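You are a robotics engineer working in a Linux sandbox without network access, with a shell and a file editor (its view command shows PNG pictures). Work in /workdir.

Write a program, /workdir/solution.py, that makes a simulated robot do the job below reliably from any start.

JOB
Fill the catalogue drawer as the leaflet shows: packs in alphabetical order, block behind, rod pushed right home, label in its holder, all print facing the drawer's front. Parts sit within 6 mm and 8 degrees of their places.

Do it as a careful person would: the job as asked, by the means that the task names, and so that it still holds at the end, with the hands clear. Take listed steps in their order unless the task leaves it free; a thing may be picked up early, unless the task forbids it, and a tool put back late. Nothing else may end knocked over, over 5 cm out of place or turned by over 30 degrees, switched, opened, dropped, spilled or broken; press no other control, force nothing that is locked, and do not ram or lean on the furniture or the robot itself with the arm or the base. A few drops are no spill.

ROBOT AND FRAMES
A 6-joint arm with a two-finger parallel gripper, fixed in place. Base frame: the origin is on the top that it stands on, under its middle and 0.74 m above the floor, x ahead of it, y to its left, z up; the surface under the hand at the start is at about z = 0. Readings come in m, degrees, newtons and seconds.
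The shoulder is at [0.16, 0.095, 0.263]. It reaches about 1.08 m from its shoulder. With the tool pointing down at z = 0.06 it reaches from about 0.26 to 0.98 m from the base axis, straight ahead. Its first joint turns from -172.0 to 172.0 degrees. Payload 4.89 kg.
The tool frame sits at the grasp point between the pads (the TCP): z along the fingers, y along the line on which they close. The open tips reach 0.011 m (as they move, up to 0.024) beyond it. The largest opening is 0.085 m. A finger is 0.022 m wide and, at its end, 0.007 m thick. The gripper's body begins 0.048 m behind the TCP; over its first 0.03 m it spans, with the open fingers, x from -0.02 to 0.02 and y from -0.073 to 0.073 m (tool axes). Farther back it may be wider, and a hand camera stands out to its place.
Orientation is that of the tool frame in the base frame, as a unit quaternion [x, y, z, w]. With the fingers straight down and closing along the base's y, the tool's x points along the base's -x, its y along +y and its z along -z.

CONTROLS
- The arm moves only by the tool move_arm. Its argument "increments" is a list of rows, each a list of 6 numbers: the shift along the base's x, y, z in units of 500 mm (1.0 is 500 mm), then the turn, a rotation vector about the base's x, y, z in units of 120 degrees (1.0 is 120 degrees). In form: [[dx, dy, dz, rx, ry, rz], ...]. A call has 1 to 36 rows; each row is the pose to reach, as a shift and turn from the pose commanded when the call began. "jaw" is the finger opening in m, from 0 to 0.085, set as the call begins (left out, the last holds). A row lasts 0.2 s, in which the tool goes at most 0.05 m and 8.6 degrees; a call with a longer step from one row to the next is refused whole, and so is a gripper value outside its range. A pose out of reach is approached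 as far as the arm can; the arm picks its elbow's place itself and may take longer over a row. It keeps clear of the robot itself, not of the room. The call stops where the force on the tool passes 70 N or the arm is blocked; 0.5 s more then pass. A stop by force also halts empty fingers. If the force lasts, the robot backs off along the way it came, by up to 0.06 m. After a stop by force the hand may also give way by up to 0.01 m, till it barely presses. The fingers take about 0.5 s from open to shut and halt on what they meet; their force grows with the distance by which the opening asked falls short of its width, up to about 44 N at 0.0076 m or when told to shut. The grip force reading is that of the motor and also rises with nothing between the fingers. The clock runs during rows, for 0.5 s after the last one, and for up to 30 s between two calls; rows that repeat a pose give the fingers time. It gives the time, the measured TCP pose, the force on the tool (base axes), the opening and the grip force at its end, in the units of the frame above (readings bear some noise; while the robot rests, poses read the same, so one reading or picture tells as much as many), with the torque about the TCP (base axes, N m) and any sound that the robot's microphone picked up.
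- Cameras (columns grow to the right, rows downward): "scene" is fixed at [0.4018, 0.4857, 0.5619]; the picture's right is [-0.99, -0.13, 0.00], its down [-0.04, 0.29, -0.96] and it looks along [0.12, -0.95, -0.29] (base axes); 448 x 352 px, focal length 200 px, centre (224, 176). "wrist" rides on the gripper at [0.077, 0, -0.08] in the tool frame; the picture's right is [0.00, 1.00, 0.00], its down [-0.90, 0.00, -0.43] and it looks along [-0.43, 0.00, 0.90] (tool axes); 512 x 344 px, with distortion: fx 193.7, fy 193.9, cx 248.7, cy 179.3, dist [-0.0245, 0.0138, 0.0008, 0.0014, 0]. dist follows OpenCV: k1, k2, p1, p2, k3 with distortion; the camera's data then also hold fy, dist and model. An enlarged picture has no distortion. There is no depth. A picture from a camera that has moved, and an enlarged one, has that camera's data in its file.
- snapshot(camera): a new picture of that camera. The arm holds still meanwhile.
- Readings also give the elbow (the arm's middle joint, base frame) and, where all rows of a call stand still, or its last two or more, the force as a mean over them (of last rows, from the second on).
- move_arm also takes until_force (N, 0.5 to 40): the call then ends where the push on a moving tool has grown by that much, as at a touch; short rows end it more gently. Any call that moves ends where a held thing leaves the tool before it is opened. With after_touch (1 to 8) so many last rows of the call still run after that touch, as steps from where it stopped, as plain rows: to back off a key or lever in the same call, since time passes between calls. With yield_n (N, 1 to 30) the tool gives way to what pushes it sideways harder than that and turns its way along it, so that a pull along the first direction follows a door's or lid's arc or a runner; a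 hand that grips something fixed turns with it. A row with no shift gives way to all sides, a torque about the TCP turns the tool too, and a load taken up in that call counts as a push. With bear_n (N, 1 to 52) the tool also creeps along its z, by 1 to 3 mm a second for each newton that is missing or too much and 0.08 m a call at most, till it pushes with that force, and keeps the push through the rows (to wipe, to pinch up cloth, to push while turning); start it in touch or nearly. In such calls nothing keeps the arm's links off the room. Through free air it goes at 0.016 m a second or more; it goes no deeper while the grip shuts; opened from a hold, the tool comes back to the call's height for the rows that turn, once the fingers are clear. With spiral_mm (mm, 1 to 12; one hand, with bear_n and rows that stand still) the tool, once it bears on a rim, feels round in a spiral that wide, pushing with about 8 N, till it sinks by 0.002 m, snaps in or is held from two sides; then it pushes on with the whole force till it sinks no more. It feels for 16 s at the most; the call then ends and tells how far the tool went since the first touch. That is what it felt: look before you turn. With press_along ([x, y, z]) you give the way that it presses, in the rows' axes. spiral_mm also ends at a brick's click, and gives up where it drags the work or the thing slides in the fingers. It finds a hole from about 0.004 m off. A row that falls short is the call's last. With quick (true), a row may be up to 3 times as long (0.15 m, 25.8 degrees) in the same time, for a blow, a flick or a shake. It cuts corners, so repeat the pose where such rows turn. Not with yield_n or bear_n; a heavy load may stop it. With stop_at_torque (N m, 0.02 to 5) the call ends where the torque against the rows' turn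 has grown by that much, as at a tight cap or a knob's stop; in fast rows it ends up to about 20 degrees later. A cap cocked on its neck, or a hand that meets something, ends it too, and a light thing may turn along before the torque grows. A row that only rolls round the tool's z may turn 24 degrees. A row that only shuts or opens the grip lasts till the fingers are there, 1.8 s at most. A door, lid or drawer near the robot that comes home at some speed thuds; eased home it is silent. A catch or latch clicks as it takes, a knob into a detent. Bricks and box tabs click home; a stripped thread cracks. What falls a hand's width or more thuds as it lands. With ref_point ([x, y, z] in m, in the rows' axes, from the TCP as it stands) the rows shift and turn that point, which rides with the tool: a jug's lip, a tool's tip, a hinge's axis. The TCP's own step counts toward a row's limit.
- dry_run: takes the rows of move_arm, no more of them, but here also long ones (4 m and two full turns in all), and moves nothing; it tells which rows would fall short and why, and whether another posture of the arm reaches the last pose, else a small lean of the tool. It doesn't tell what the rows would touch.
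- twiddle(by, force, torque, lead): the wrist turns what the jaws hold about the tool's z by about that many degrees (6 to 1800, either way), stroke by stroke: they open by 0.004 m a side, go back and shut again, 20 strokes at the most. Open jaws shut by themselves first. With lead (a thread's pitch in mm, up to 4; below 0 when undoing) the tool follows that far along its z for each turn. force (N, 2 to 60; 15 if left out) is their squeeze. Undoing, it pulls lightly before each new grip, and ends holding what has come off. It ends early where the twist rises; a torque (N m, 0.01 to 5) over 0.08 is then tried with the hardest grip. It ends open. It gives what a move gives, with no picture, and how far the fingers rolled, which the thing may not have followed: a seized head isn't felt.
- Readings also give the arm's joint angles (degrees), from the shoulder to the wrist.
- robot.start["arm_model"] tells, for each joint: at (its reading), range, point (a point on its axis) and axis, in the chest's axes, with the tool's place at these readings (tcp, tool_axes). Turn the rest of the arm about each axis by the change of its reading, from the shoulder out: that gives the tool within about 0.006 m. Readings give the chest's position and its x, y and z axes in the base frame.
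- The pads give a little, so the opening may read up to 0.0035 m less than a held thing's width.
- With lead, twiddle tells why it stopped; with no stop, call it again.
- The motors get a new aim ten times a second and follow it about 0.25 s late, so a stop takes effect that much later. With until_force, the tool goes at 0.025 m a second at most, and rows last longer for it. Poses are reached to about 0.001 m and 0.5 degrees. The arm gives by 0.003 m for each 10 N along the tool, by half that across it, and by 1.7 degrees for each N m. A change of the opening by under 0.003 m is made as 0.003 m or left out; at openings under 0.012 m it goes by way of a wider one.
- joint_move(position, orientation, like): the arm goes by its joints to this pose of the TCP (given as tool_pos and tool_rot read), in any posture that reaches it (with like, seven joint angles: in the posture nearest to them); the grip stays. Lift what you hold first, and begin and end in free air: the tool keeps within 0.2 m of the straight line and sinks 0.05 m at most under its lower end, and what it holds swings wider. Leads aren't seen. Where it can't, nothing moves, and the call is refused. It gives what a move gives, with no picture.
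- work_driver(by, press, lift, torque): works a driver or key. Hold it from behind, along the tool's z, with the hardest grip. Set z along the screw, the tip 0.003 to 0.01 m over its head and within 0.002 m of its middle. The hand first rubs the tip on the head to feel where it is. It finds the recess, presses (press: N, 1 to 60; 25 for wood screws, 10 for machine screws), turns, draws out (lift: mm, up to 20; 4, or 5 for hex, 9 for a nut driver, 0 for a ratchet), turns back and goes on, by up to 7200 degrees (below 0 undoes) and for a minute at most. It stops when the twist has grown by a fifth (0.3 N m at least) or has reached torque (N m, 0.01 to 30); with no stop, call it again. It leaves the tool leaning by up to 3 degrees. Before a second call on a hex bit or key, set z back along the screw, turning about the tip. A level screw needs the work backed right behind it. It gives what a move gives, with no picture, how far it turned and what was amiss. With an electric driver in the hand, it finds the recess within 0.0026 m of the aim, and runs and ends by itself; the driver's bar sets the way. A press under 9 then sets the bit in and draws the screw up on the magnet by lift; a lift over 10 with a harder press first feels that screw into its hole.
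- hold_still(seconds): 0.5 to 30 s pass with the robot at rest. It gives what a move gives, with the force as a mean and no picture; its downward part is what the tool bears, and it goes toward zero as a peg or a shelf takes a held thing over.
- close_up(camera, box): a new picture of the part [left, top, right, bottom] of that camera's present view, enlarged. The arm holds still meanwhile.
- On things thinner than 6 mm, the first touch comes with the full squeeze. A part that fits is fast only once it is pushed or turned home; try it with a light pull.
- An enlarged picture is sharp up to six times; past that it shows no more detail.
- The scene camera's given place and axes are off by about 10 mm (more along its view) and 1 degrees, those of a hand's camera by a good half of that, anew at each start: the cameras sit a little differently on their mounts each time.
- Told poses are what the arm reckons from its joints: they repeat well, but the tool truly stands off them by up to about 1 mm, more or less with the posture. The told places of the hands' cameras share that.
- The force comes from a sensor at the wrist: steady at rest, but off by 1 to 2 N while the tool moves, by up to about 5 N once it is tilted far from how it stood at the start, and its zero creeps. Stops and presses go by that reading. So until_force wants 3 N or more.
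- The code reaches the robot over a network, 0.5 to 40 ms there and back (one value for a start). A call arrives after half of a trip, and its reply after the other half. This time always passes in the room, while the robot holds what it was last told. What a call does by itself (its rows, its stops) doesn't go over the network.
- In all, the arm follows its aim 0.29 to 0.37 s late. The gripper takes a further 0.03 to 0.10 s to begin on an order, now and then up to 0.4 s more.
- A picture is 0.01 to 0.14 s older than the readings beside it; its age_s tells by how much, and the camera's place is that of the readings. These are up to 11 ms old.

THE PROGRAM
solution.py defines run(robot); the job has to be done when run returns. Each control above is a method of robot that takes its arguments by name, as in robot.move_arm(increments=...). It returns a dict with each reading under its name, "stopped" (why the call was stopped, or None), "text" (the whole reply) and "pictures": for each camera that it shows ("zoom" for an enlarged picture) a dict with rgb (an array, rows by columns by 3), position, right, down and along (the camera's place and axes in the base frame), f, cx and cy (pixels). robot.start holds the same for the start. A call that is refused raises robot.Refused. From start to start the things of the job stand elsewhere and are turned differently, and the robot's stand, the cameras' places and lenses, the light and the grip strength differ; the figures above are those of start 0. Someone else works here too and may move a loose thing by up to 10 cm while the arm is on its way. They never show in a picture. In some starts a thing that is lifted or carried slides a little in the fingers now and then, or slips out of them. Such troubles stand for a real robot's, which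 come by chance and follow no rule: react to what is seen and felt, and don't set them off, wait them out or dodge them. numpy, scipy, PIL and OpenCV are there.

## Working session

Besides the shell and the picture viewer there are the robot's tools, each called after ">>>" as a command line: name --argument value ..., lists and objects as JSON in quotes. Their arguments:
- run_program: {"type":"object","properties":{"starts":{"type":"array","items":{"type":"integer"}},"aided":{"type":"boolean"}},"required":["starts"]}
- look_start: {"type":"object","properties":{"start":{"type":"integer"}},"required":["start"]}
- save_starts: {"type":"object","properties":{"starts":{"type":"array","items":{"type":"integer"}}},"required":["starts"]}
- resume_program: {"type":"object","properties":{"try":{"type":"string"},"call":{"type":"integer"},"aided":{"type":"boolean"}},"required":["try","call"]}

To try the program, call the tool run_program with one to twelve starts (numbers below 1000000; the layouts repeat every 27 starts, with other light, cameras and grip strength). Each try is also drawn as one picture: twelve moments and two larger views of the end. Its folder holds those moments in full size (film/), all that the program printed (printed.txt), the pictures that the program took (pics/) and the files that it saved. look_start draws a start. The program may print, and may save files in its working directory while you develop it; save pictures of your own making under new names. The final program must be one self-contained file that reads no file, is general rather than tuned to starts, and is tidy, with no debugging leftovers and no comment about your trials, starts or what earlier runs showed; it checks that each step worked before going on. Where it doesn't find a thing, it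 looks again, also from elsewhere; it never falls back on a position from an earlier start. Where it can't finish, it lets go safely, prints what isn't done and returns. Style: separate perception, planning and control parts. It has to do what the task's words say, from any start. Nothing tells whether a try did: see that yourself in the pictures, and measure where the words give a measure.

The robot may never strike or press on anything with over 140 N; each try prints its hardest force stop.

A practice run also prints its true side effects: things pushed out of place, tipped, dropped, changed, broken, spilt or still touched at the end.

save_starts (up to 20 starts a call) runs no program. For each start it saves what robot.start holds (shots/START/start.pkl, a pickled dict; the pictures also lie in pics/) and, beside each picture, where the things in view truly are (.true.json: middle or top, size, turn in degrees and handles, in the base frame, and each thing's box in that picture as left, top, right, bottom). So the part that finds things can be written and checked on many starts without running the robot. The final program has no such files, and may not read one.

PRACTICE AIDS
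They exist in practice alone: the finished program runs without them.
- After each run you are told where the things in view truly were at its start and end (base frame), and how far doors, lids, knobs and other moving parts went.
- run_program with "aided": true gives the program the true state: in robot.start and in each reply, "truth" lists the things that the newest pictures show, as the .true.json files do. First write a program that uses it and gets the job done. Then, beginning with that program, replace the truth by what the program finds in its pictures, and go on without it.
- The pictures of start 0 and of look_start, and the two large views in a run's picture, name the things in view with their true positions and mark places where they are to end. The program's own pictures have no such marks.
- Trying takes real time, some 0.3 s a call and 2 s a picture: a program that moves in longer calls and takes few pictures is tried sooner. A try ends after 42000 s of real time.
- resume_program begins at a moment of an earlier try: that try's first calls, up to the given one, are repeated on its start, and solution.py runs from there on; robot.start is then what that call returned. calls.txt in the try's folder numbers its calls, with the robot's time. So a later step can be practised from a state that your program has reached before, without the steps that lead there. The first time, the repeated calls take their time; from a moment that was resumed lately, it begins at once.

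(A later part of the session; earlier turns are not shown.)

```bash
cd /workdir && cat src/e_control.py
```

```text
# ============================================================================
# Control
# ============================================================================

def paced(poses, speed):
    """Rows that run through the poses, in runs short enough for one call that start and end gently."""
    lengths = np.array([apart(*pair) for pair in zip(poses, poses[1:])]) / (0.2 * speed, 7.5)
    clock = np.r_[0, np.cumsum(lengths.max(1) + 1e-9)]
    runs = int(max(clock[-1] / 32, lengths[:, 1].sum() / 21)) + 1
    count = int(np.ceil(clock[-1] / runs)) + 2
    paces = np.minimum(np.minimum(np.arange(1, count + 1), np.arange(count, 0, -1)), 3)
    for run_ in range(runs):
        places = np.interp((run_ + np.cumsum(paces) / paces.sum()) * clock[-1] / runs, clock, range(len(poses)))
        yield [blend(poses[int(place)], poses[min(int(place) + 1, len(poses) - 1)], place % 1) for place in places]


class Arm:
    """Sends the robot its moves, and keeps the pose last commanded and the last readings."""

    def __init__(self, robot, planner):
        self.robot, self.planner = robot, planner
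        self.held = self.in_hand = self.grip = None
        self.read(robot.start)
        self.aim = self.pose

    def read(self, reply):
        self.pose = frame(Rotation.from_quat(reply["tool_rot"]).as_matrix(), reply["tool_pos"])
        self.gap, self.force = reply["finger_gap"], np.array(reply["force"])
        if self.held:
            self.held.pose = self.pose @ self.in_hand

    def send(self, rows, **options):
        """One call of the robot. Returns why it was stopped, or None."""
        back = self.aim[:3, :3].T
        reply = self.robot.move_arm(increments=[
            [*((row[:3, 3] - self.aim[:3, 3]) / 0.5).tolist(),
             *(Rotation.from_matrix(row[:3, :3] @ back).as_rotvec(degrees=True) / 120).tolist()] for row in rows],
            **options)
        self.read(reply)
        if reply["stopped"] and "measured" in reply["stopped"]:
            self.aim = self.pose
        elif reply["stopped"]:
            passed = [blend(first, second, share) for first, second in zip([self.aim, *rows], rows)
                      for share in np.linspace(0, 1, 12)]
            self.aim = min(passed, key=lambda pose: apart(pose, self.pose)[0])
        else:
            self.aim = rows[-1]
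        distance, angle = apart(self.aim, self.pose)
        if distance > 3 * MM or angle > 2:
            log('SHORT', round(distance, 4), round(angle, 1), self.planner.kinematics.joints(self.aim, False), reply['joint angles'], reply['text'][:300].replace(chr(10), '|'))  #DEV
            self.aim = self.pose
            return reply["stopped"] or "the arm fell short"
        return reply["stopped"]

    def follow(self, legs, speed, **options):
        """Runs through each leg, a list of poses, without a halt. Returns why it was stopped, or None."""
        calls, last = [[]], self.aim
        for leg in legs:
            for rows in paced([last, *leg], speed):
                if calls[-1] and (len(calls[-1]) + len(rows) > 36 or apart(calls[-1][0], rows[-1])[1] > 60):
                    calls.append([])
                calls[-1] += rows
            last = leg[-1]
        for rows in calls:
            stopped = self.send(rows, **options)
            if self.held and self.gap < 0.45 * self.grip.width:
                lost, self.held = self.held, None
                lost.pose = None
                raise Setback(f"the {lost.name} slipped out of the fingers", lost)
            if stopped:
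                return stopped
        return None

    def move(self, poses, speed=0.22, **options):
        """Along straight lines from pose to pose."""
        stopped = self.follow([[pose] for pose in poses], speed, **options)
        if stopped:
            raise Setback(stopped)

    def feel(self, poses, force=5, speed=0.025):
        """Moves slowly. Returns whether something was touched on the way."""
        return bool(self.follow([[pose] for pose in poses], speed, until_force=force))

    def set_jaw(self, opening):
        self.send([self.aim] * 3, jaw=float(np.clip(opening, 0, OPEN)))

    def room(self):
        return self.planner.room(self.gap, self.held, self.in_hand)

    def rise(self):
        """Up to cruising height."""
        room = self.room()
        lack = CRUISE - room.lowest(self.aim)
        if lack > 0.004:
            margin = min(room.clearance(self.aim), 0) - 2 * MM
            self.move(room.way_out(self.aim, margin) or [shift(z=lack) @ self.aim], 0.1)

    def spread(self):
        """Opens empty fingers fully, clear of the table, so that they leave the view free."""
        if not self.held and self.gap < OPEN - 0.005:
            self.rise()
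            self.set_jaw(OPEN)

    def go(self, pose):
        """By a free way to a pose at cruising height."""
        self.rise()
        route = self.room().route(self.aim, pose)
        if route is None:
            raise Setback("the arm finds no free way")
        stopped = self.follow([route], 0.22)
        if stopped:
            raise Setback(stopped)
        if len(route) > 6:
            self.aim = blend(self.aim, self.pose, 0.25)

    def settle(self, pose, point, backing):
        """Brings a point of the tool frame closely to its place, coming from the backing side each time."""
        aim = pose
        for _ in range(5):
            self.move([frame(position=backing) @ aim, aim], 0.02)
            miss = apply(pose, point) - apply(self.pose, point)
            miss -= unit(backing) * (miss @ unit(backing))
            if np.linalg.norm(miss) < 0.3 * MM:
                break
            aim = frame(position=0.9 * miss) @ aim


class Scout:
    """Points the hand camera at things and keeps their poses in the world up to date."""

    def __init__(self, robot, world, planner, arm):
        self.robot, self.world, self.planner, self.arm = robot, world, planner, arm
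        self.lens = Lens(robot.start["pictures"]["wrist"], arm.pose)
        self.wide = []

    def shoot(self, points=None):
        """The camera's whole view, or a close-up that holds these points."""
        if points is None:
            picture = self.robot.snapshot(camera="wrist")["pictures"]["wrist"]
        else:
            box = self.lens.window(self.arm.pose, points)
            picture = self.robot.close_up(camera="wrist", box=box)["pictures"]["zoom"]
        shot = Shot(picture, self.lens, self.arm.pose, self.arm.gap)
        self.lens.mounts.append(inverse(shot.tool) @ shot.told)
        return shot

    def face(self, thing, pose, focus=None, **wishes):
        """A close-up of the thing, thought to have this pose, from a place chosen for it."""
        self.arm.spread()
        target = apply(pose, thing.shape.middle if focus is None else focus)
        target[2] = max(target[2], 0.025)
        screens = [solid for solid in self.world.solids(self.arm.held, *self.world.with_(thing))
                   if not hidden(target[None], target + MM * UP, [solid])[0]]
        self.arm.go(self.planner.view(self.arm.room(), self.arm.aim, self.lens.mount, target, screens, **wishes))
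        return self.shoot(apply(pose, thing.shape.corners))

    def sweep(self, offset=0):
        """Wide pictures of the whole table."""
        headings = np.arange(-78, 79 - offset, 26) + offset
        self.wide = []
        for heading in headings[::-1] if self.arm.pose[1, 3] > 0 else headings:
            self.arm.go(self.planner.lookout(heading))
            self.wide.append(self.shoot())

    def survey(self):
        """Calibrates the camera and finds everything."""
        world = self.world
        self.sweep()
        self.lens.learn_table(self.wide)
        self.fingers = self.shoot(apply(self.arm.pose, [(0, y, z) for y in (-0.062, 0.062) for z in (-0.02, 0.012)]))
        calibrate_on_fingers(self.fingers)
        for thing in (world.drawer, world.leaflet, *world.packs, world.block):
            thing.pose = next(iter(find(self.wide, thing, world, thing.stances)), None)
        self.locate(world.drawer)
        self.calibrate()
        for thing in (world.rest, world.rod, world.stand, world.label):
            self.seek(thing, thing.stances)
        world.table = [thing.middle[:2] for thing in world.things if thing.pose is not None]

    def calibrate(self):
        drawer = self.world.drawer
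        heading = bearing(-self.arm.pose[:3, 0])
        shots = [self.face(drawer, drawer.pose, heading=heading + spin, distance=distance)
                 for spin, distance in ((0, 0.21), (100, 0.4), (180, 0.21), (280, 0.4))]
        drawer.pose, = calibrate_on_things(self.fingers, [(drawer.shape, drawer.pose, self.world.solids(drawer), shots)])

    def accept(self, thing, shot, found):
        """Takes the best of the found poses for the thing's own, if the shot bears it out."""
        (shape, solids), fits = self.world.figure(thing), []
        for _, pose, pivot in found[:3]:
            pose = refine([shot], shape, pose, pivot, [0.003, 0.003, 0.0001, 0.0005, 0.0005, 0.03], solids)
            fits += [(likeness([shot], shape, pose @ half, solids), pose @ half)
                     for half in (np.eye(4), *thing.lookalikes) if self.world.is_plausible(thing, pose @ half)]
        score, pose = max(fits, key=lambda fit: fit[0], default=(0, None))
        DEV['fits'] = fits  #DEV
        if score > thing.enough:
            self.world.put(thing, pose)
        return score > thing.enough

    def track(self, thing, shot=None):
        """Looks from here whether the thing is still about where it was; if so, updates its pose."""
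        shot = shot or self.shoot(apply(thing.pose, thing.shape.corners))
        shape, solids = self.world.figure(thing)
        seed = (thing.pose, level_pivot(shape, thing.pose))
        return self.accept(thing, shot, search([shot], shape, [seed], on_table(0.014, 8), solids))

    def confirm(self, thing, shot=None):
        if not self.track(thing, shot):
            raise Setback(f"the {thing.name} is not where it was", thing)

    def seek(self, thing, stances):
        """Looks closely at each place where the wide pictures may show the thing."""
        world = self.world
        shape, solids = world.figure(thing)
        likely = find(self.wide, thing, world, stances)[:4]
        if thing.holder and thing.holder.pose is not None:
            likely.insert(0, thing.holder.pose @ thing.stances[0])
        for pose in likely:
            shot, place = self.face(thing, pose), apply(pose, thing.shape.middle)
            ground = 0 if thing is world.drawer else world.ground(place)
            if self.accept(thing, shot, search_round([shot], shape, place, stances, solids, ground)):
                return True
        return False

    def locate(self, thing):
        """Finds the thing: where it was, else nearby, else anywhere on the table."""
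        if thing.pose is not None and self.track(thing, self.face(thing, thing.pose)):
            return
        self.arm.spread()
        self.wide = [self.shoot()]
        for offset in (13, 0, None):
            if self.seek(thing, thing.stances + thing.fallen):
                return
            if offset is not None:
                self.sweep(offset)
        raise Setback(f"the {thing.name} is not to be found", thing)

    def check_hand(self):
        """Measures how the held thing sits between the pads. Returns whether it was recognised there."""
        arm, thing = self.arm, self.arm.held
        points = apply(arm.in_hand, thing.shape.points)
        parts, slide = [points[:, 0] > -0.02], (0.012, 0.009, 0.25, 0.15)
        if thing is self.world.rod:
            parts, slide = [side * thing.shape.points[:, 0] > 0.075 for side in (1, -1)], (0.012, 0.001, 0.15, 0)
        if thing is self.world.label:
            slide = (0.002, 0.001, 0.01, 0)
        shots = [self.shoot(apply(arm.pose, points[part])) for part in parts]
        score, in_hand = fit_in_hand(shots, thing.shape, arm.in_hand, slide)
        DEV['hand'] = score, shots, in_hand  #DEV
        if score > 0.25:
            arm.in_hand, thing.pose = in_hand, arm.pose @ in_hand
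        return score > 0.25

    def check_print(self):
        """Sets the label's pose so that its printed side is where it is seen."""
        label = self.world.label
        for side in (-1, 1):
            shot = self.face(label, label.pose, wanted=label.pose[:3, :3] @ (0, side * 0.55, 1), distance=0.25)
            self.confirm(label, shot)
            eye = unit(apply(inverse(label.pose), shot.eye[:3, 3]))
            if abs(eye[1]) > 0.12 and stripe_shows(shot, label.pose):
                label.pose = label.pose @ turn("z", 180 * (eye[1] > 0))
                return
        raise Setback("the label's print is not to be seen", label)

    def view_drawer(self, focus, wanted=UP):
        """Looks at this point of the drawer from the wanted side, both in the drawer's frame."""
        drawer = self.world.drawer
        self.confirm(drawer, self.face(drawer, drawer.pose, focus, wanted=drawer.pose[:3, :3] @ wanted))

    def measure(self, thing, place, spans, pivot=np.eye(4)):
        """From here: how the thing stands against its place in the drawer, or None if it is not near there."""
        expected, solids = self.world.drawer.pose @ place, self.world.solids(thing)
        shot = self.shoot(apply(expected, thing.shape.corners))
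        pose = search([shot], thing.shape, [(expected, pivot)], spans, solids, steps=8)[0][1]
        pose = refine([shot], thing.shape, pose, pivot, np.array(spans) / 3 + 1e-4, solids)
        log('measure', thing.name, round(likeness([shot], thing.shape, pose, solids), 2), tw(inverse(expected) @ pose), rel(thing.name)); draw(shot, [(thing.shape, pose)], 'in', solids)  #DEV
        if likeness([shot], thing.shape, pose, solids) < 0.7 * thing.enough:
            return None
        thing.pose = pose
        return inverse(expected) @ pose
```

```bash
cd /workdir && cat src/f_job.py; cat dev/hooks.py dev/x_main.py dev/x_resume.py dev/t_plan.py dev/build.sh dev/ed.py dev/l.sh
```

```text
# ============================================================================
# The job
# ============================================================================

class Hands:
    """Picks things up, carries them and puts them down."""

    def __init__(self, world, planner, arm, scout):
        self.world, self.planner, self.arm, self.scout = world, planner, arm, scout

    def grasp(self, thing, grip, way):
        """Comes down this way and shuts the fingers on the thing."""
        arm = self.arm
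        arm.move(way[:1], jaw=grip.opening)
        if arm.feel([*way, thing.pose @ grip.approach]):
            raise Setback(f"the fingers met something on the way to the {thing.name}", thing)
        arm.set_jaw(0)
        log('gripped', thing.name, arm.gap, arm.force)  #DEV
        if not max(0.45 * grip.width, grip.width - 4 * MM) < arm.gap < grip.width + 4 * MM:
            arm.set_jaw(grip.opening)
            raise Setback(f"the fingers missed the {thing.name}", thing)

    def take(self, thing, grips, serves):
        """Picks the thing up. Returns False if none of the grips that serve can be taken."""
        arm, planner = self.arm, self.planner
        for _ in range(4):
            grip = planner.choose_grip(arm.aim, thing, thing.pose, grips, serves)
            if grip is None:
                return False
            planned = thing.pose
            arm.spread()
            arm.go(planner.pick(thing, planned, grip)[0][-1])
            self.scout.confirm(thing)
            ways = planner.pick(thing, thing.pose, grip)
            if ways and apart(planned, thing.pose)[1] < 20:
                self.grasp(thing, grip, ways[0][::-1])
                arm.held, arm.grip, arm.in_hand = thing, grip, inverse(grip.hold)
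                arm.move(ways[1], 0.08)
                return True
        raise Setback(f"the {thing.name} cannot be reached", thing)

    def let_go(self, opening):
        self.arm.held = None
        self.arm.set_jaw(opening)

    def set_down(self, spot):
        arm, thing = self.arm, self.arm.held
        empty, loaded = self.planner.pick(thing, spot, arm.grip)
        arm.go(loaded[-1])
        self.scout.check_hand()
        arm.feel([*loaded[::-1], spot @ inverse(arm.in_hand)])
        self.let_go(arm.grip.opening)
        thing.pose = spot
        arm.move(empty, 0.08)

    def put_aside(self):
        """Sets what is held down on the nearest free spot."""
        arm, thing = self.arm, self.arm.held
        for spot in self.planner.spots(thing, thing.stances[-1:] + thing.fallen, 0.04):
            if self.planner.pick(thing, spot, arm.grip):
                return self.set_down(spot)
        raise Setback(f"there is no room for the {thing.name}")

    def fetch(self, thing, grips, course):
        """Gets the thing into the hand so that it can follow its course, if need be by way of other spots."""
        serves = functools.cache(lambda grip: self.planner.delivers(thing, grip, course))
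        for _ in range(5):
            if self.take(thing, [grip for grip in grips if grip.is_steep(thing.pose)], serves):
                return
            detour = self.planner.detour(thing, list(filter(serves, plainest(grips, 12))))
            if detour is None:
                break
            fitting, spot = detour
            if self.take(thing, fitting, bool):
                self.set_down(spot)
        raise Setback(f"the {thing.name} cannot be picked up where it lies", thing)

    def slide_drawer(self, spot):
        arm, drawer = self.arm, self.world.drawer
        plan = self.planner.slide(spot)
        if plan is None:
            raise Setback("there is no free way to slide the drawer", drawer)
        grip, poses = plan
        arm.spread()
        arm.go(shift(z=0.09) @ drawer.pose @ grip.approach)
        self.scout.confirm(drawer)
        self.grasp(drawer, grip, [shift(z=0.03) @ drawer.pose @ grip.approach])
        stopped = arm.follow([[pose @ grip.hold for pose in poses[1:]]], 0.025)
        self.world.put(drawer, upright(arm.pose @ inverse(grip.hold)))
        self.let_go(grip.opening)
        arm.move([shift(z=0.09) @ arm.aim], 0.08)
        self.scout.confirm(drawer)
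        if stopped:
            raise Setback(stopped, drawer)


class Job:
    """The leaflet's steps. Each checks its result and can be begun again after a setback."""

    def __init__(self, robot):
        self.robot, self.world = robot, World()
        self.planner = Planner(self.world, Kinematics(robot.start))
        self.arm = Arm(robot, self.planner)
        self.scout = Scout(robot, self.world, self.planner, self.arm)
        self.hands = Hands(self.world, self.planner, self.arm, self.scout)
        self.drawer_home = None

    def make_room(self, is_handy):
        """Slides the drawer to where the arm can work on it."""
        if not is_handy():
            if self.drawer_home is None:
                self.drawer_home = self.world.drawer.pose
            self.hands.slide_drawer(self.planner.handy_spot(is_handy))

    def aimed(self, course):
        """The tool poses at which the held thing follows this course."""
        return [self.world.drawer.pose @ step @ inverse(self.arm.in_hand) for step in course]

    def check_hand(self):
        thing = self.arm.held
        if not self.scout.check_hand():
            self.hands.put_aside()
            raise Setback(f"the {thing.name} sat badly in the fingers", thing)

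    def bring(self, thing, grips, course):
        """Holds the thing at the start of its course, and sees that the drawer is there."""
        if self.arm.held is not thing:
            self.make_room(lambda: self.planner.can_deliver(thing, grips, course))
            self.hands.fetch(thing, grips, course)
        self.arm.go(self.aimed(course)[0])
        self.scout.confirm(self.world.drawer)

    def stand_in_drawer(self, rank):
        """Files the pack of this rank, or after the packs the block."""
        arm, world = self.arm, self.world
        thing = [*world.packs, world.block][rank]
        grips, course = (block_grips(), block_course()) if thing is world.block else (pack_grips(), pack_course(rank))
        if arm.held or apart(thing.pose, world.drawer.pose @ slot(rank))[0] > 4 * MM:
            self.bring(thing, grips, course)
            self.check_hand()
            poses = self.aimed(course)
            if arm.feel(poses) and apart(arm.pose, poses[-1])[0] > 4 * MM:
                arm.move(poses[:1], 0.05)
                raise Setback(f"the {thing.name} met something on its way in")
            self.hands.let_go(arm.grip.width + 4 * MM)
            thing.pose = world.drawer.pose @ slot(rank)
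            arm.move([arm.aim @ shift(z=-0.035)], 0.03)
        self.scout.view_drawer(apply(slot(rank), thing.shape.middle))
        if self.scout.measure(thing, slot(rank), on_table(0.005, 3)) is None:
            raise Setback(f"the {thing.name} does not stand in its place", thing)
        world.filed.append(thing)

    def start_rod(self):
        """Puts the rod's point through the hole in the front."""
        arm, rod, drawer = self.arm, self.world.rod, self.world.drawer
        course = rod_course()
        if not arm.held:
            self.make_room(self.planner.can_thread)
        self.bring(rod, rod_grips(), course)
        arm.move(self.aimed(course)[1:2])
        if arm.feel(self.aimed(course)[2:3]):
            raise Setback("the rod met something before the drawer")
        self.check_hand()
        before, inside = self.aimed(course)[3:]
        forward = drawer.pose[:3, 1]
        for up in np.array([0, 2.5, -2.5, 5, -5]) * MM:
            arm.settle(shift(z=up) @ before, apply(arm.in_hand, (ROD_HALF, 0, 0)), -4 * MM * forward)
            outside = arm.aim
            log('settled', tw(inverse(drawer.pose @ course[3]) @ rod.pose), arm.force @ drawer.pose[:3, :3])  #DEV
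            if not arm.feel([frame(position=0.02 * forward) @ outside], 3.5, 0.008):
                log('front', arm.force @ drawer.pose[:3, :3])  #DEV
                arm.feel([frame(position=0.04 * forward) @ outside], 5, 0.008); log('red', arm.force @ drawer.pose[:3, :3])  #DEV
                arm.feel([frame(position=inside[:3, 3] - before[:3, 3]) @ outside], 5, 0.008)
                log('started', tw(inverse(drawer.pose @ course[4]) @ rod.pose), arm.force @ drawer.pose[:3, :3])  #DEV
                self.hands.let_go(0.014)
                self.world.filed.append(rod)
                arm.move([frame(position=0.03 * UP - 0.01 * forward) @ arm.aim], 0.03)
                return
            arm.move([outside], 0.02)
        arm.move(self.aimed(course)[2:3], 0.05)
        self.hands.put_aside()
        raise Setback("the rod does not find the hole", drawer, rod)

    def rod_depth(self):
        """How far the rod is seen to be in."""
        rod, drawer = self.world.rod, self.world.drawer
        depth = (inverse(drawer.pose) @ rod.pose)[1, 3] + ROD_HALF
        self.scout.view_drawer((0, (depth - ROD_HOME) / 2, HOLE_HEIGHT), (0.45 * (depth > 0.13), -0.15, 1))
        hole = shift(x=ROD_HALF - depth + INNER_FRONT / 2)
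        offset = self.scout.measure(rod, rod_at(depth) @ about(hole, turn("y", -3 * (depth < 0.12))),
                                    [0.02, 0.001, 0, 0, 0, 0.05], hole)
        if offset is None:
            raise Setback("the rod is not to be seen in its hole", drawer)
        return depth + offset[0, 3]

    def thread_rod(self):
        """Holds the rod level by its knob and feeds it through the packs into the block."""
        arm, planner, rod, drawer = self.arm, self.planner, self.world.rod, self.world.drawer
        depth = self.rod_depth()
        if depth > ROD_THREADED - 8 * MM:
            return
        grip = next((grip for grip in knob_grips() if planner.delivers(rod, grip, knob_course())), None)
        way = grip and planner.room(grip.opening, ignore=[rod]).way_out(rod.pose @ grip.approach, -MM)
        if not way:
            raise Setback("the rod's knob cannot be reached", drawer)
        arm.go(way[-1])
        self.hands.grasp(rod, grip, way[::-1])
        unloaded, give = arm.force, np.zeros(3)
        arm.move([drawer.pose @ rod_at(depth) @ grip.hold], 0.01)
        for depth in np.linspace(depth, ROD_THREADED + 2 * MM, 9)[1:]:
            stuck = arm.feel([drawer.pose @ shift(*give) @ rod_at(depth) @ grip.hold], 6, 0.012)
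            push = (arm.force - unloaded) @ drawer.pose[:3, :3]
            log('feed', round(depth * 1000), push, give * 1000)  #DEV
            give += 0.2 * MM * (push - push.clip(-1.2, 1.2)) * (1, 0, 1)
            if stuck:
                break
        rod.pose = arm.pose @ inverse(grip.hold)
        self.hands.let_go(grip.width + 8 * MM)
        arm.move([frame(position=-0.015 * drawer.pose[:3, 1]) @ arm.aim], 0.03)
        if self.rod_depth() < ROD_THREADED - 8 * MM:
            raise Setback("the rod is stuck on its way through the packs")

    def push_rod(self):
        arm, rod, drawer = self.arm, self.world.rod, self.world.drawer
        poses = self.planner.push()
        if poses is None:
            raise Setback("the rod's knob cannot be reached", drawer)
        arm.go(poses[0])
        arm.set_jaw(0)
        if not arm.feel(poses[:-1]):
            arm.feel(poses[-1:], 8, 0.008)
            log('home', arm.force @ drawer.pose[:3, :3])  #DEV
            rod.pose = drawer.pose @ rod_at(ROD_HOME)
            arm.move(poses[-2::-1], 0.08)
        if self.rod_depth() < ROD_HOME - 1.5 * MM:
            raise Setback("the rod is not right home")

    def insert_label(self):
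        arm, label, drawer = self.arm, self.world.label, self.world.drawer
        course = label_course()
        if not arm.held:
            self.scout.check_print()
        self.bring(label, label_grips(), course)
        self.check_hand()
        over, inside = self.aimed(course)[1:]
        for across, back in ((0, 0), (0, -0.8), (0, 0.8), (1.2, 0), (-1.2, 0)):
            aside = frame(position=drawer.pose[:3, :2] @ (across, back) * MM)
            arm.settle(aside @ over, arm.in_hand[:3, 3], 3 * MM * UP)
            outside = arm.aim
            log('settled', tw(inverse(drawer.pose @ course[1]) @ label.pose))  #DEV
            if not arm.feel([frame(position=inside[:3, 3] - over[:3, 3]) @ outside], 3, 0.005):
                log('inserted', tw(inverse(drawer.pose @ course[2]) @ label.pose), arm.force @ drawer.pose[:3, :3])  #DEV
                self.hands.let_go(0.01)
                self.world.filed.append(label)
                arm.move([shift(z=0.02) @ arm.aim], 0.03)
                return
            arm.move([outside], 0.02)
        raise Setback("the label does not go into its holder", drawer)

    def seat_label(self):
        label = self.world.label
        self.scout.view_drawer(apply(LABEL_PLACE, label.shape.middle), (0, -0.6, 1))
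        self.scout.measure(label, LABEL_PLACE, [0.002, 0, 0.014, 0, 0.05, 0])

    def restore_drawer(self):
        """Slides the drawer back to where it stood."""
        if self.drawer_home is not None:
            self.hands.slide_drawer(self.drawer_home)

    def inspect(self):
        world = self.world
        self.scout.view_drawer(world.drawer.shape.middle)
        for rank, thing in enumerate([*world.packs, world.block]):
            self.scout.measure(thing, slot(rank), on_table(0.008, 3))

    def persist(self, step, *needed):
        """Carries a step out; after a setback, finds what is in doubt and tries again."""
        in_doubt = [thing for thing in needed if thing.pose is None]
        for attempts_left in range(7, -1, -1):
            try:
                while in_doubt:
                    if in_doubt[0] not in self.world.filed:
                        self.scout.locate(in_doubt[0])
                    del in_doubt[0]
                return step()
            except Setback as setback:
                in_doubt += [thing for thing in setback.in_doubt if thing not in in_doubt]
                if not attempts_left:
                    raise

    def run(self):
        world = self.world
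        self.scout.survey()
        for rank, thing in enumerate([*world.packs, world.block]):
            self.persist(functools.partial(self.stand_in_drawer, rank), thing)
        self.persist(self.start_rod, world.rod)
        self.persist(self.thread_rod)
        self.persist(self.push_rod)
        self.persist(self.insert_label, world.label)
        self.persist(self.seat_label)
        self.persist(self.restore_drawer)
        self.persist(self.inspect)


def run(robot):
    Job(robot).run()


# ---- development hooks
import pickle,time,sys
np.set_printoptions(precision=2,suppress=True,linewidth=200)
NAMES={'drawer':'oak catalogue drawer','block':'follower block','rod':'brass card rod','rod rest':'rod rest','label':'drawer label','label stand':'slotted label stand','leaflet':'catalogue leaflet',**{f'{c} pack':f'{c} card pack' for c in PACK_COLOURS}}
DEV=dict(n=0,calls=0,truth={},log=None,clock=0)
def tw(P): x=to_twist(P);return np.r_[x[:3]*1000,np.degrees(x[3:])]
def log(*a):
    if DEV['log'] is None: DEV['log']=open('log.txt','w')
    print(f"[{DEV['calls']} {DEV['clock']:.0f}]",*a,file=DEV['log'],flush=True)
def tr(name):
    t=DEV['truth'].get(NAMES[name]);return '' if t is None else f"T{np.array(t['centre'])*1000} y{t['yaw']} t{t['tilt']}"
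def draw(shot,items,tag,solids=()):
    im=cv2.resize(np.clip(shot.rgb,0,255).astype('u1'),None,fx=2,fy=2,interpolation=cv2.INTER_CUBIC)
    for shape,pose in items:
        a=Aspect(shot,shape,pose,solids)
        for u in (shot.project(apply(pose,a.points))+.5)*2-.5: cv2.circle(im,tuple(np.round(u*16).astype(int)),14,(0,255,0),-1,cv2.LINE_AA,4)
    cv2.imwrite(f"v{DEV['calls']:03d}_{tag.replace(' ','_')}.jpg",im[...,::-1])
class Spy:
    def __init__(s,r):
        s.r=r;s.start=r.start;s.Refused=r.Refused
        for t in r.start.get('truth') or []: DEV['truth'][t['name']]=t
    def __getattr__(s,n):
        def f(**k):
            r=getattr(s.r,n)(**k);DEV['calls']+=1;DEV['clock']=r.get('clock',DEV['clock']);DEV['reply']=r
            for t in r.get('truth') or []: DEV['truth'][t['name']]=t
            if r.get('stopped'): log('STOP',r['stopped'],r.get('force'),r.get('tool_pos'),r.get('finger_gap'))
            for l in r['text'].split('\n'):
                if any(w in l.lower() for w in('sound','heard','thud','click')): log('SOUND',l)
            return r
        return f
def wrap_(cls,name,after=None,before=None):
    old=getattr(cls,name)
    def f(s,*a,**k):
        b=before(s,*a,**k) if before else None
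        r=old(s,*a,**k)
        if after: after(s,r,b,*a,**k)
        return r
    setattr(cls,name,f)
def _shot(s,r,b,*a,**k):
    DEV['shot']=r;p=list(DEV['reply']['pictures'].values())[0]
    pickle.dump(dict(pic=p,tool=r.tool,gap=s.arm.gap,offset=s.lens.offset,tone=s.lens.table_tone,poses={t.name:t.pose for t in s.world.things},in_hand=s.arm.in_hand,held=s.arm.held and s.arm.held.name,truth=DEV['reply'].get('truth')),open(f"s{DEV['calls']:03d}.pkl",'wb'))
wrap_(Scout,'shoot',_shot)
def rel(*names):
    T=DEV['truth'];d=T.get(NAMES['drawer'])
    if not d: return ''
    D=shift(*d['centre'][:2])@turn('z',d['yaw'])@shift(y=-.0777)
    return ' '.join(f"R{np.round(apply(inverse(D),T[NAMES[n]]['centre'])*1000,1)} y{wrap(T[NAMES[n]]['yaw']-d['yaw'])} t{T[NAMES[n]]['tilt']}" for n in names if NAMES[n] in T)
def _acc(s,r,b,thing,shot,found):
    P=thing.pose if r else found[0][1];sh,so=s.world.figure(thing)
    log('accept' if r else 'REJECT',thing.name,np.sort([f[0] for f in DEV['fits']])[::-1][:3],apply(P,thing.shape.middle)*1000,round(bearing(P[:3,0]),1),*([P[2,:3]] if P[2,2]<.9 else []),tr(thing.name));draw(shot,[(sh,P)],thing.name+('' if r else '_no'),so)
wrap_(Scout,'accept',_acc)
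def _hand(s,r,b,*a):
    sc,shots,H=DEV['hand'];th=s.arm.held
    log('hand',th.name,round(sc,2),tw(s.arm.grip.hold@H),'gap',s.arm.gap,apply(s.arm.pose@H,th.shape.middle)*1000,'nom',apply(s.arm.pose@inverse(s.arm.grip.hold),th.shape.middle)*1000,tr(th.name));[draw(x,[(th.shape,s.arm.pose@H)],'hand'+'2'*i) for i,x in enumerate(shots)]
wrap_(Scout,'check_hand',_hand)
wrap_(Job,'persist',None,lambda s,step,*a:log('STEP',getattr(step,'__name__',None) or step.args,'cpu',round(time.process_time())))
wrap_(Hands,'slide_drawer',None,lambda s,spot:log('SLIDE',tw(inverse(s.world.drawer.pose@shift(y=.078))@spot@shift(y=.078)),'cpu',round(time.process_time())))
wrap_(Hands,'set_down',None,lambda s,spot:log('SETDOWN',s.arm.held.name,spot[:3,3],spot[2,:3]))
_si=Setback.__init__
def _sb(s,*a): _si(s,*a);log('SETBACK',a[0])
Setback.__init__=_sb
_run=run
def guard(f):
    import traceback
    t0=time.time()
    try: f()
    except Exception as e: log(traceback.format_exc());print('CRASH',repr(e))
    log('END real',round(time.time()-t0),'cpu',round(time.process_time()),rel(*[c+' pack' for c in PACK_COLOURS],'block','rod','label'))
def run(robot): guard(lambda:_run(Spy(robot)))
def resumed(robot,run,pk,filed):
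    import glob
    robot=Spy(robot);k=int(run.split('start')[1])
    d=pickle.load(open(f'/workdir/runs/{run}/s{pk:03d}.pkl','rb'))
    first=next(x for x in (pickle.load(open(f,'rb')) for f in sorted(glob.glob(f'/workdir/runs/*_start{k}/s00[23].pkl'))) if x['pic'].get('dist') is not None)
    robot.start={**pickle.load(open(f'/workdir/shots/{k%27}/start.pkl','rb')),**robot.start,'pictures':{'wrist':first['pic']}}
    J=Job(robot);J.scout.lens.mounts=[inverse(first['tool'])@Lens.told_pose(first['pic'])];J.scout.lens.offset=d['offset'];J.scout.lens.table_tone=d['tone'];W=J.world
    for t in W.things: t.pose=d['poses'][t.name]
    W.filed=[*W.packs,W.block,W.rod,W.label][:filed]
    return J
exec(open('/workdir/dev/lib.py').read())
import sys
for k in range(int(sys.argv[1]),27,int(sys.argv[2])):
    st=pickle.load(open(f'/workdir/shots/{k}/start.pkl','rb'));TR=layout(k);W=World();P=Planner(W,Kinematics(st));t0=time.time()
    for t in W.things[:-1]: t.pose=true_pose(t,TR)
    if W.stand.pose is None and W.label.pose is not None: W.stand.pose=upright(W.label.pose)
    W.table=[t.middle[:2] for t in W.things if t.pose is not None];out=[];A=P.lookout(0)
    def errand(t,g,c):
        if t.pose is None: return '?'
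        if not P.can_deliver(t,g,c): return 'NODELIV'
        x=P.choose_grip(A,t,t.pose,g,lambda q:P.delivers(t,q,c))
        if x: return f'{x.cost:.0f}'
        d=P.detour(t,[q for q in plainest(g,12) if P.delivers(t,q,c)])
        return f'shift({d[0][0].cost:.1f},{apart(d[1],t.pose)[0]:.2f},{np.degrees(np.arccos(-d[0][0].hold[2,2])):.0f},r{d[0][0].roll})' if d else 'NONE'
    for r,t in enumerate([*W.packs,W.block]):
        out.append(errand(t,*((pack_grips(),pack_course(r)) if r<5 else (block_grips(),block_course()))));t.pose=W.drawer.pose@slot(r);W.filed.append(t)
    if not P.can_thread():
        s=P.handy_spot(P.can_thread);out.append(f'slide{tw(inverse(W.drawer.pose@shift(y=.078))@s@shift(y=.078))[[0,1,5]].round()}');W.put(W.drawer,s)
    out.append('rod:'+errand(W.rod,rod_grips(),rod_course()));W.rod.pose=W.drawer.pose@rod_at(ROD_HOME);W.filed.append(W.rod)
    out.append('label:'+errand(W.label,label_grips(),label_course()))
    print(k,*out,f'{time.time()-t0:.0f}s',flush=True)
#!/bin/bash
# build.sh [extra files]: no argument gives the clean program
cd /workdir
if [ $# = 0 ]; then cat src/[a-z]_*.py | grep -v '#DEV' > solution.py; else cat src/[a-z]_*.py "$@" > solution.py; fi
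python -c "import ast;ast.parse(open('solution.py').read())"
def sub(f,*pairs):
    f='/workdir/'+f;s=open(f).read()
    for a,b in pairs:
        if isinstance(a,tuple):
            i=s.index(a[0]);j=s.index(a[1],i) if a[1] else len(s);s=s[:i]+b+s[j:]
        else:
            assert s.count(a)==1,(f,a,s.count(a));s=s.replace(a,b)
    open(f,'w').write(s)
#!/bin/bash
# l.sh run from-call to-call [pattern]
awk -v a=${2:-0} -v b=${3:-9999} '{n=substr($1,2)+0; if(n>=a&&n<=b)print}' /workdir/runs/$1/log.txt | grep -E "${4:-.}" | sed 's/the force on the tool changed.*got/touch/; s/; the commanded pose[^[]*//; s/  */ /g; s/\[ /[/g; s/stopped in //' | cut -c1-200
```

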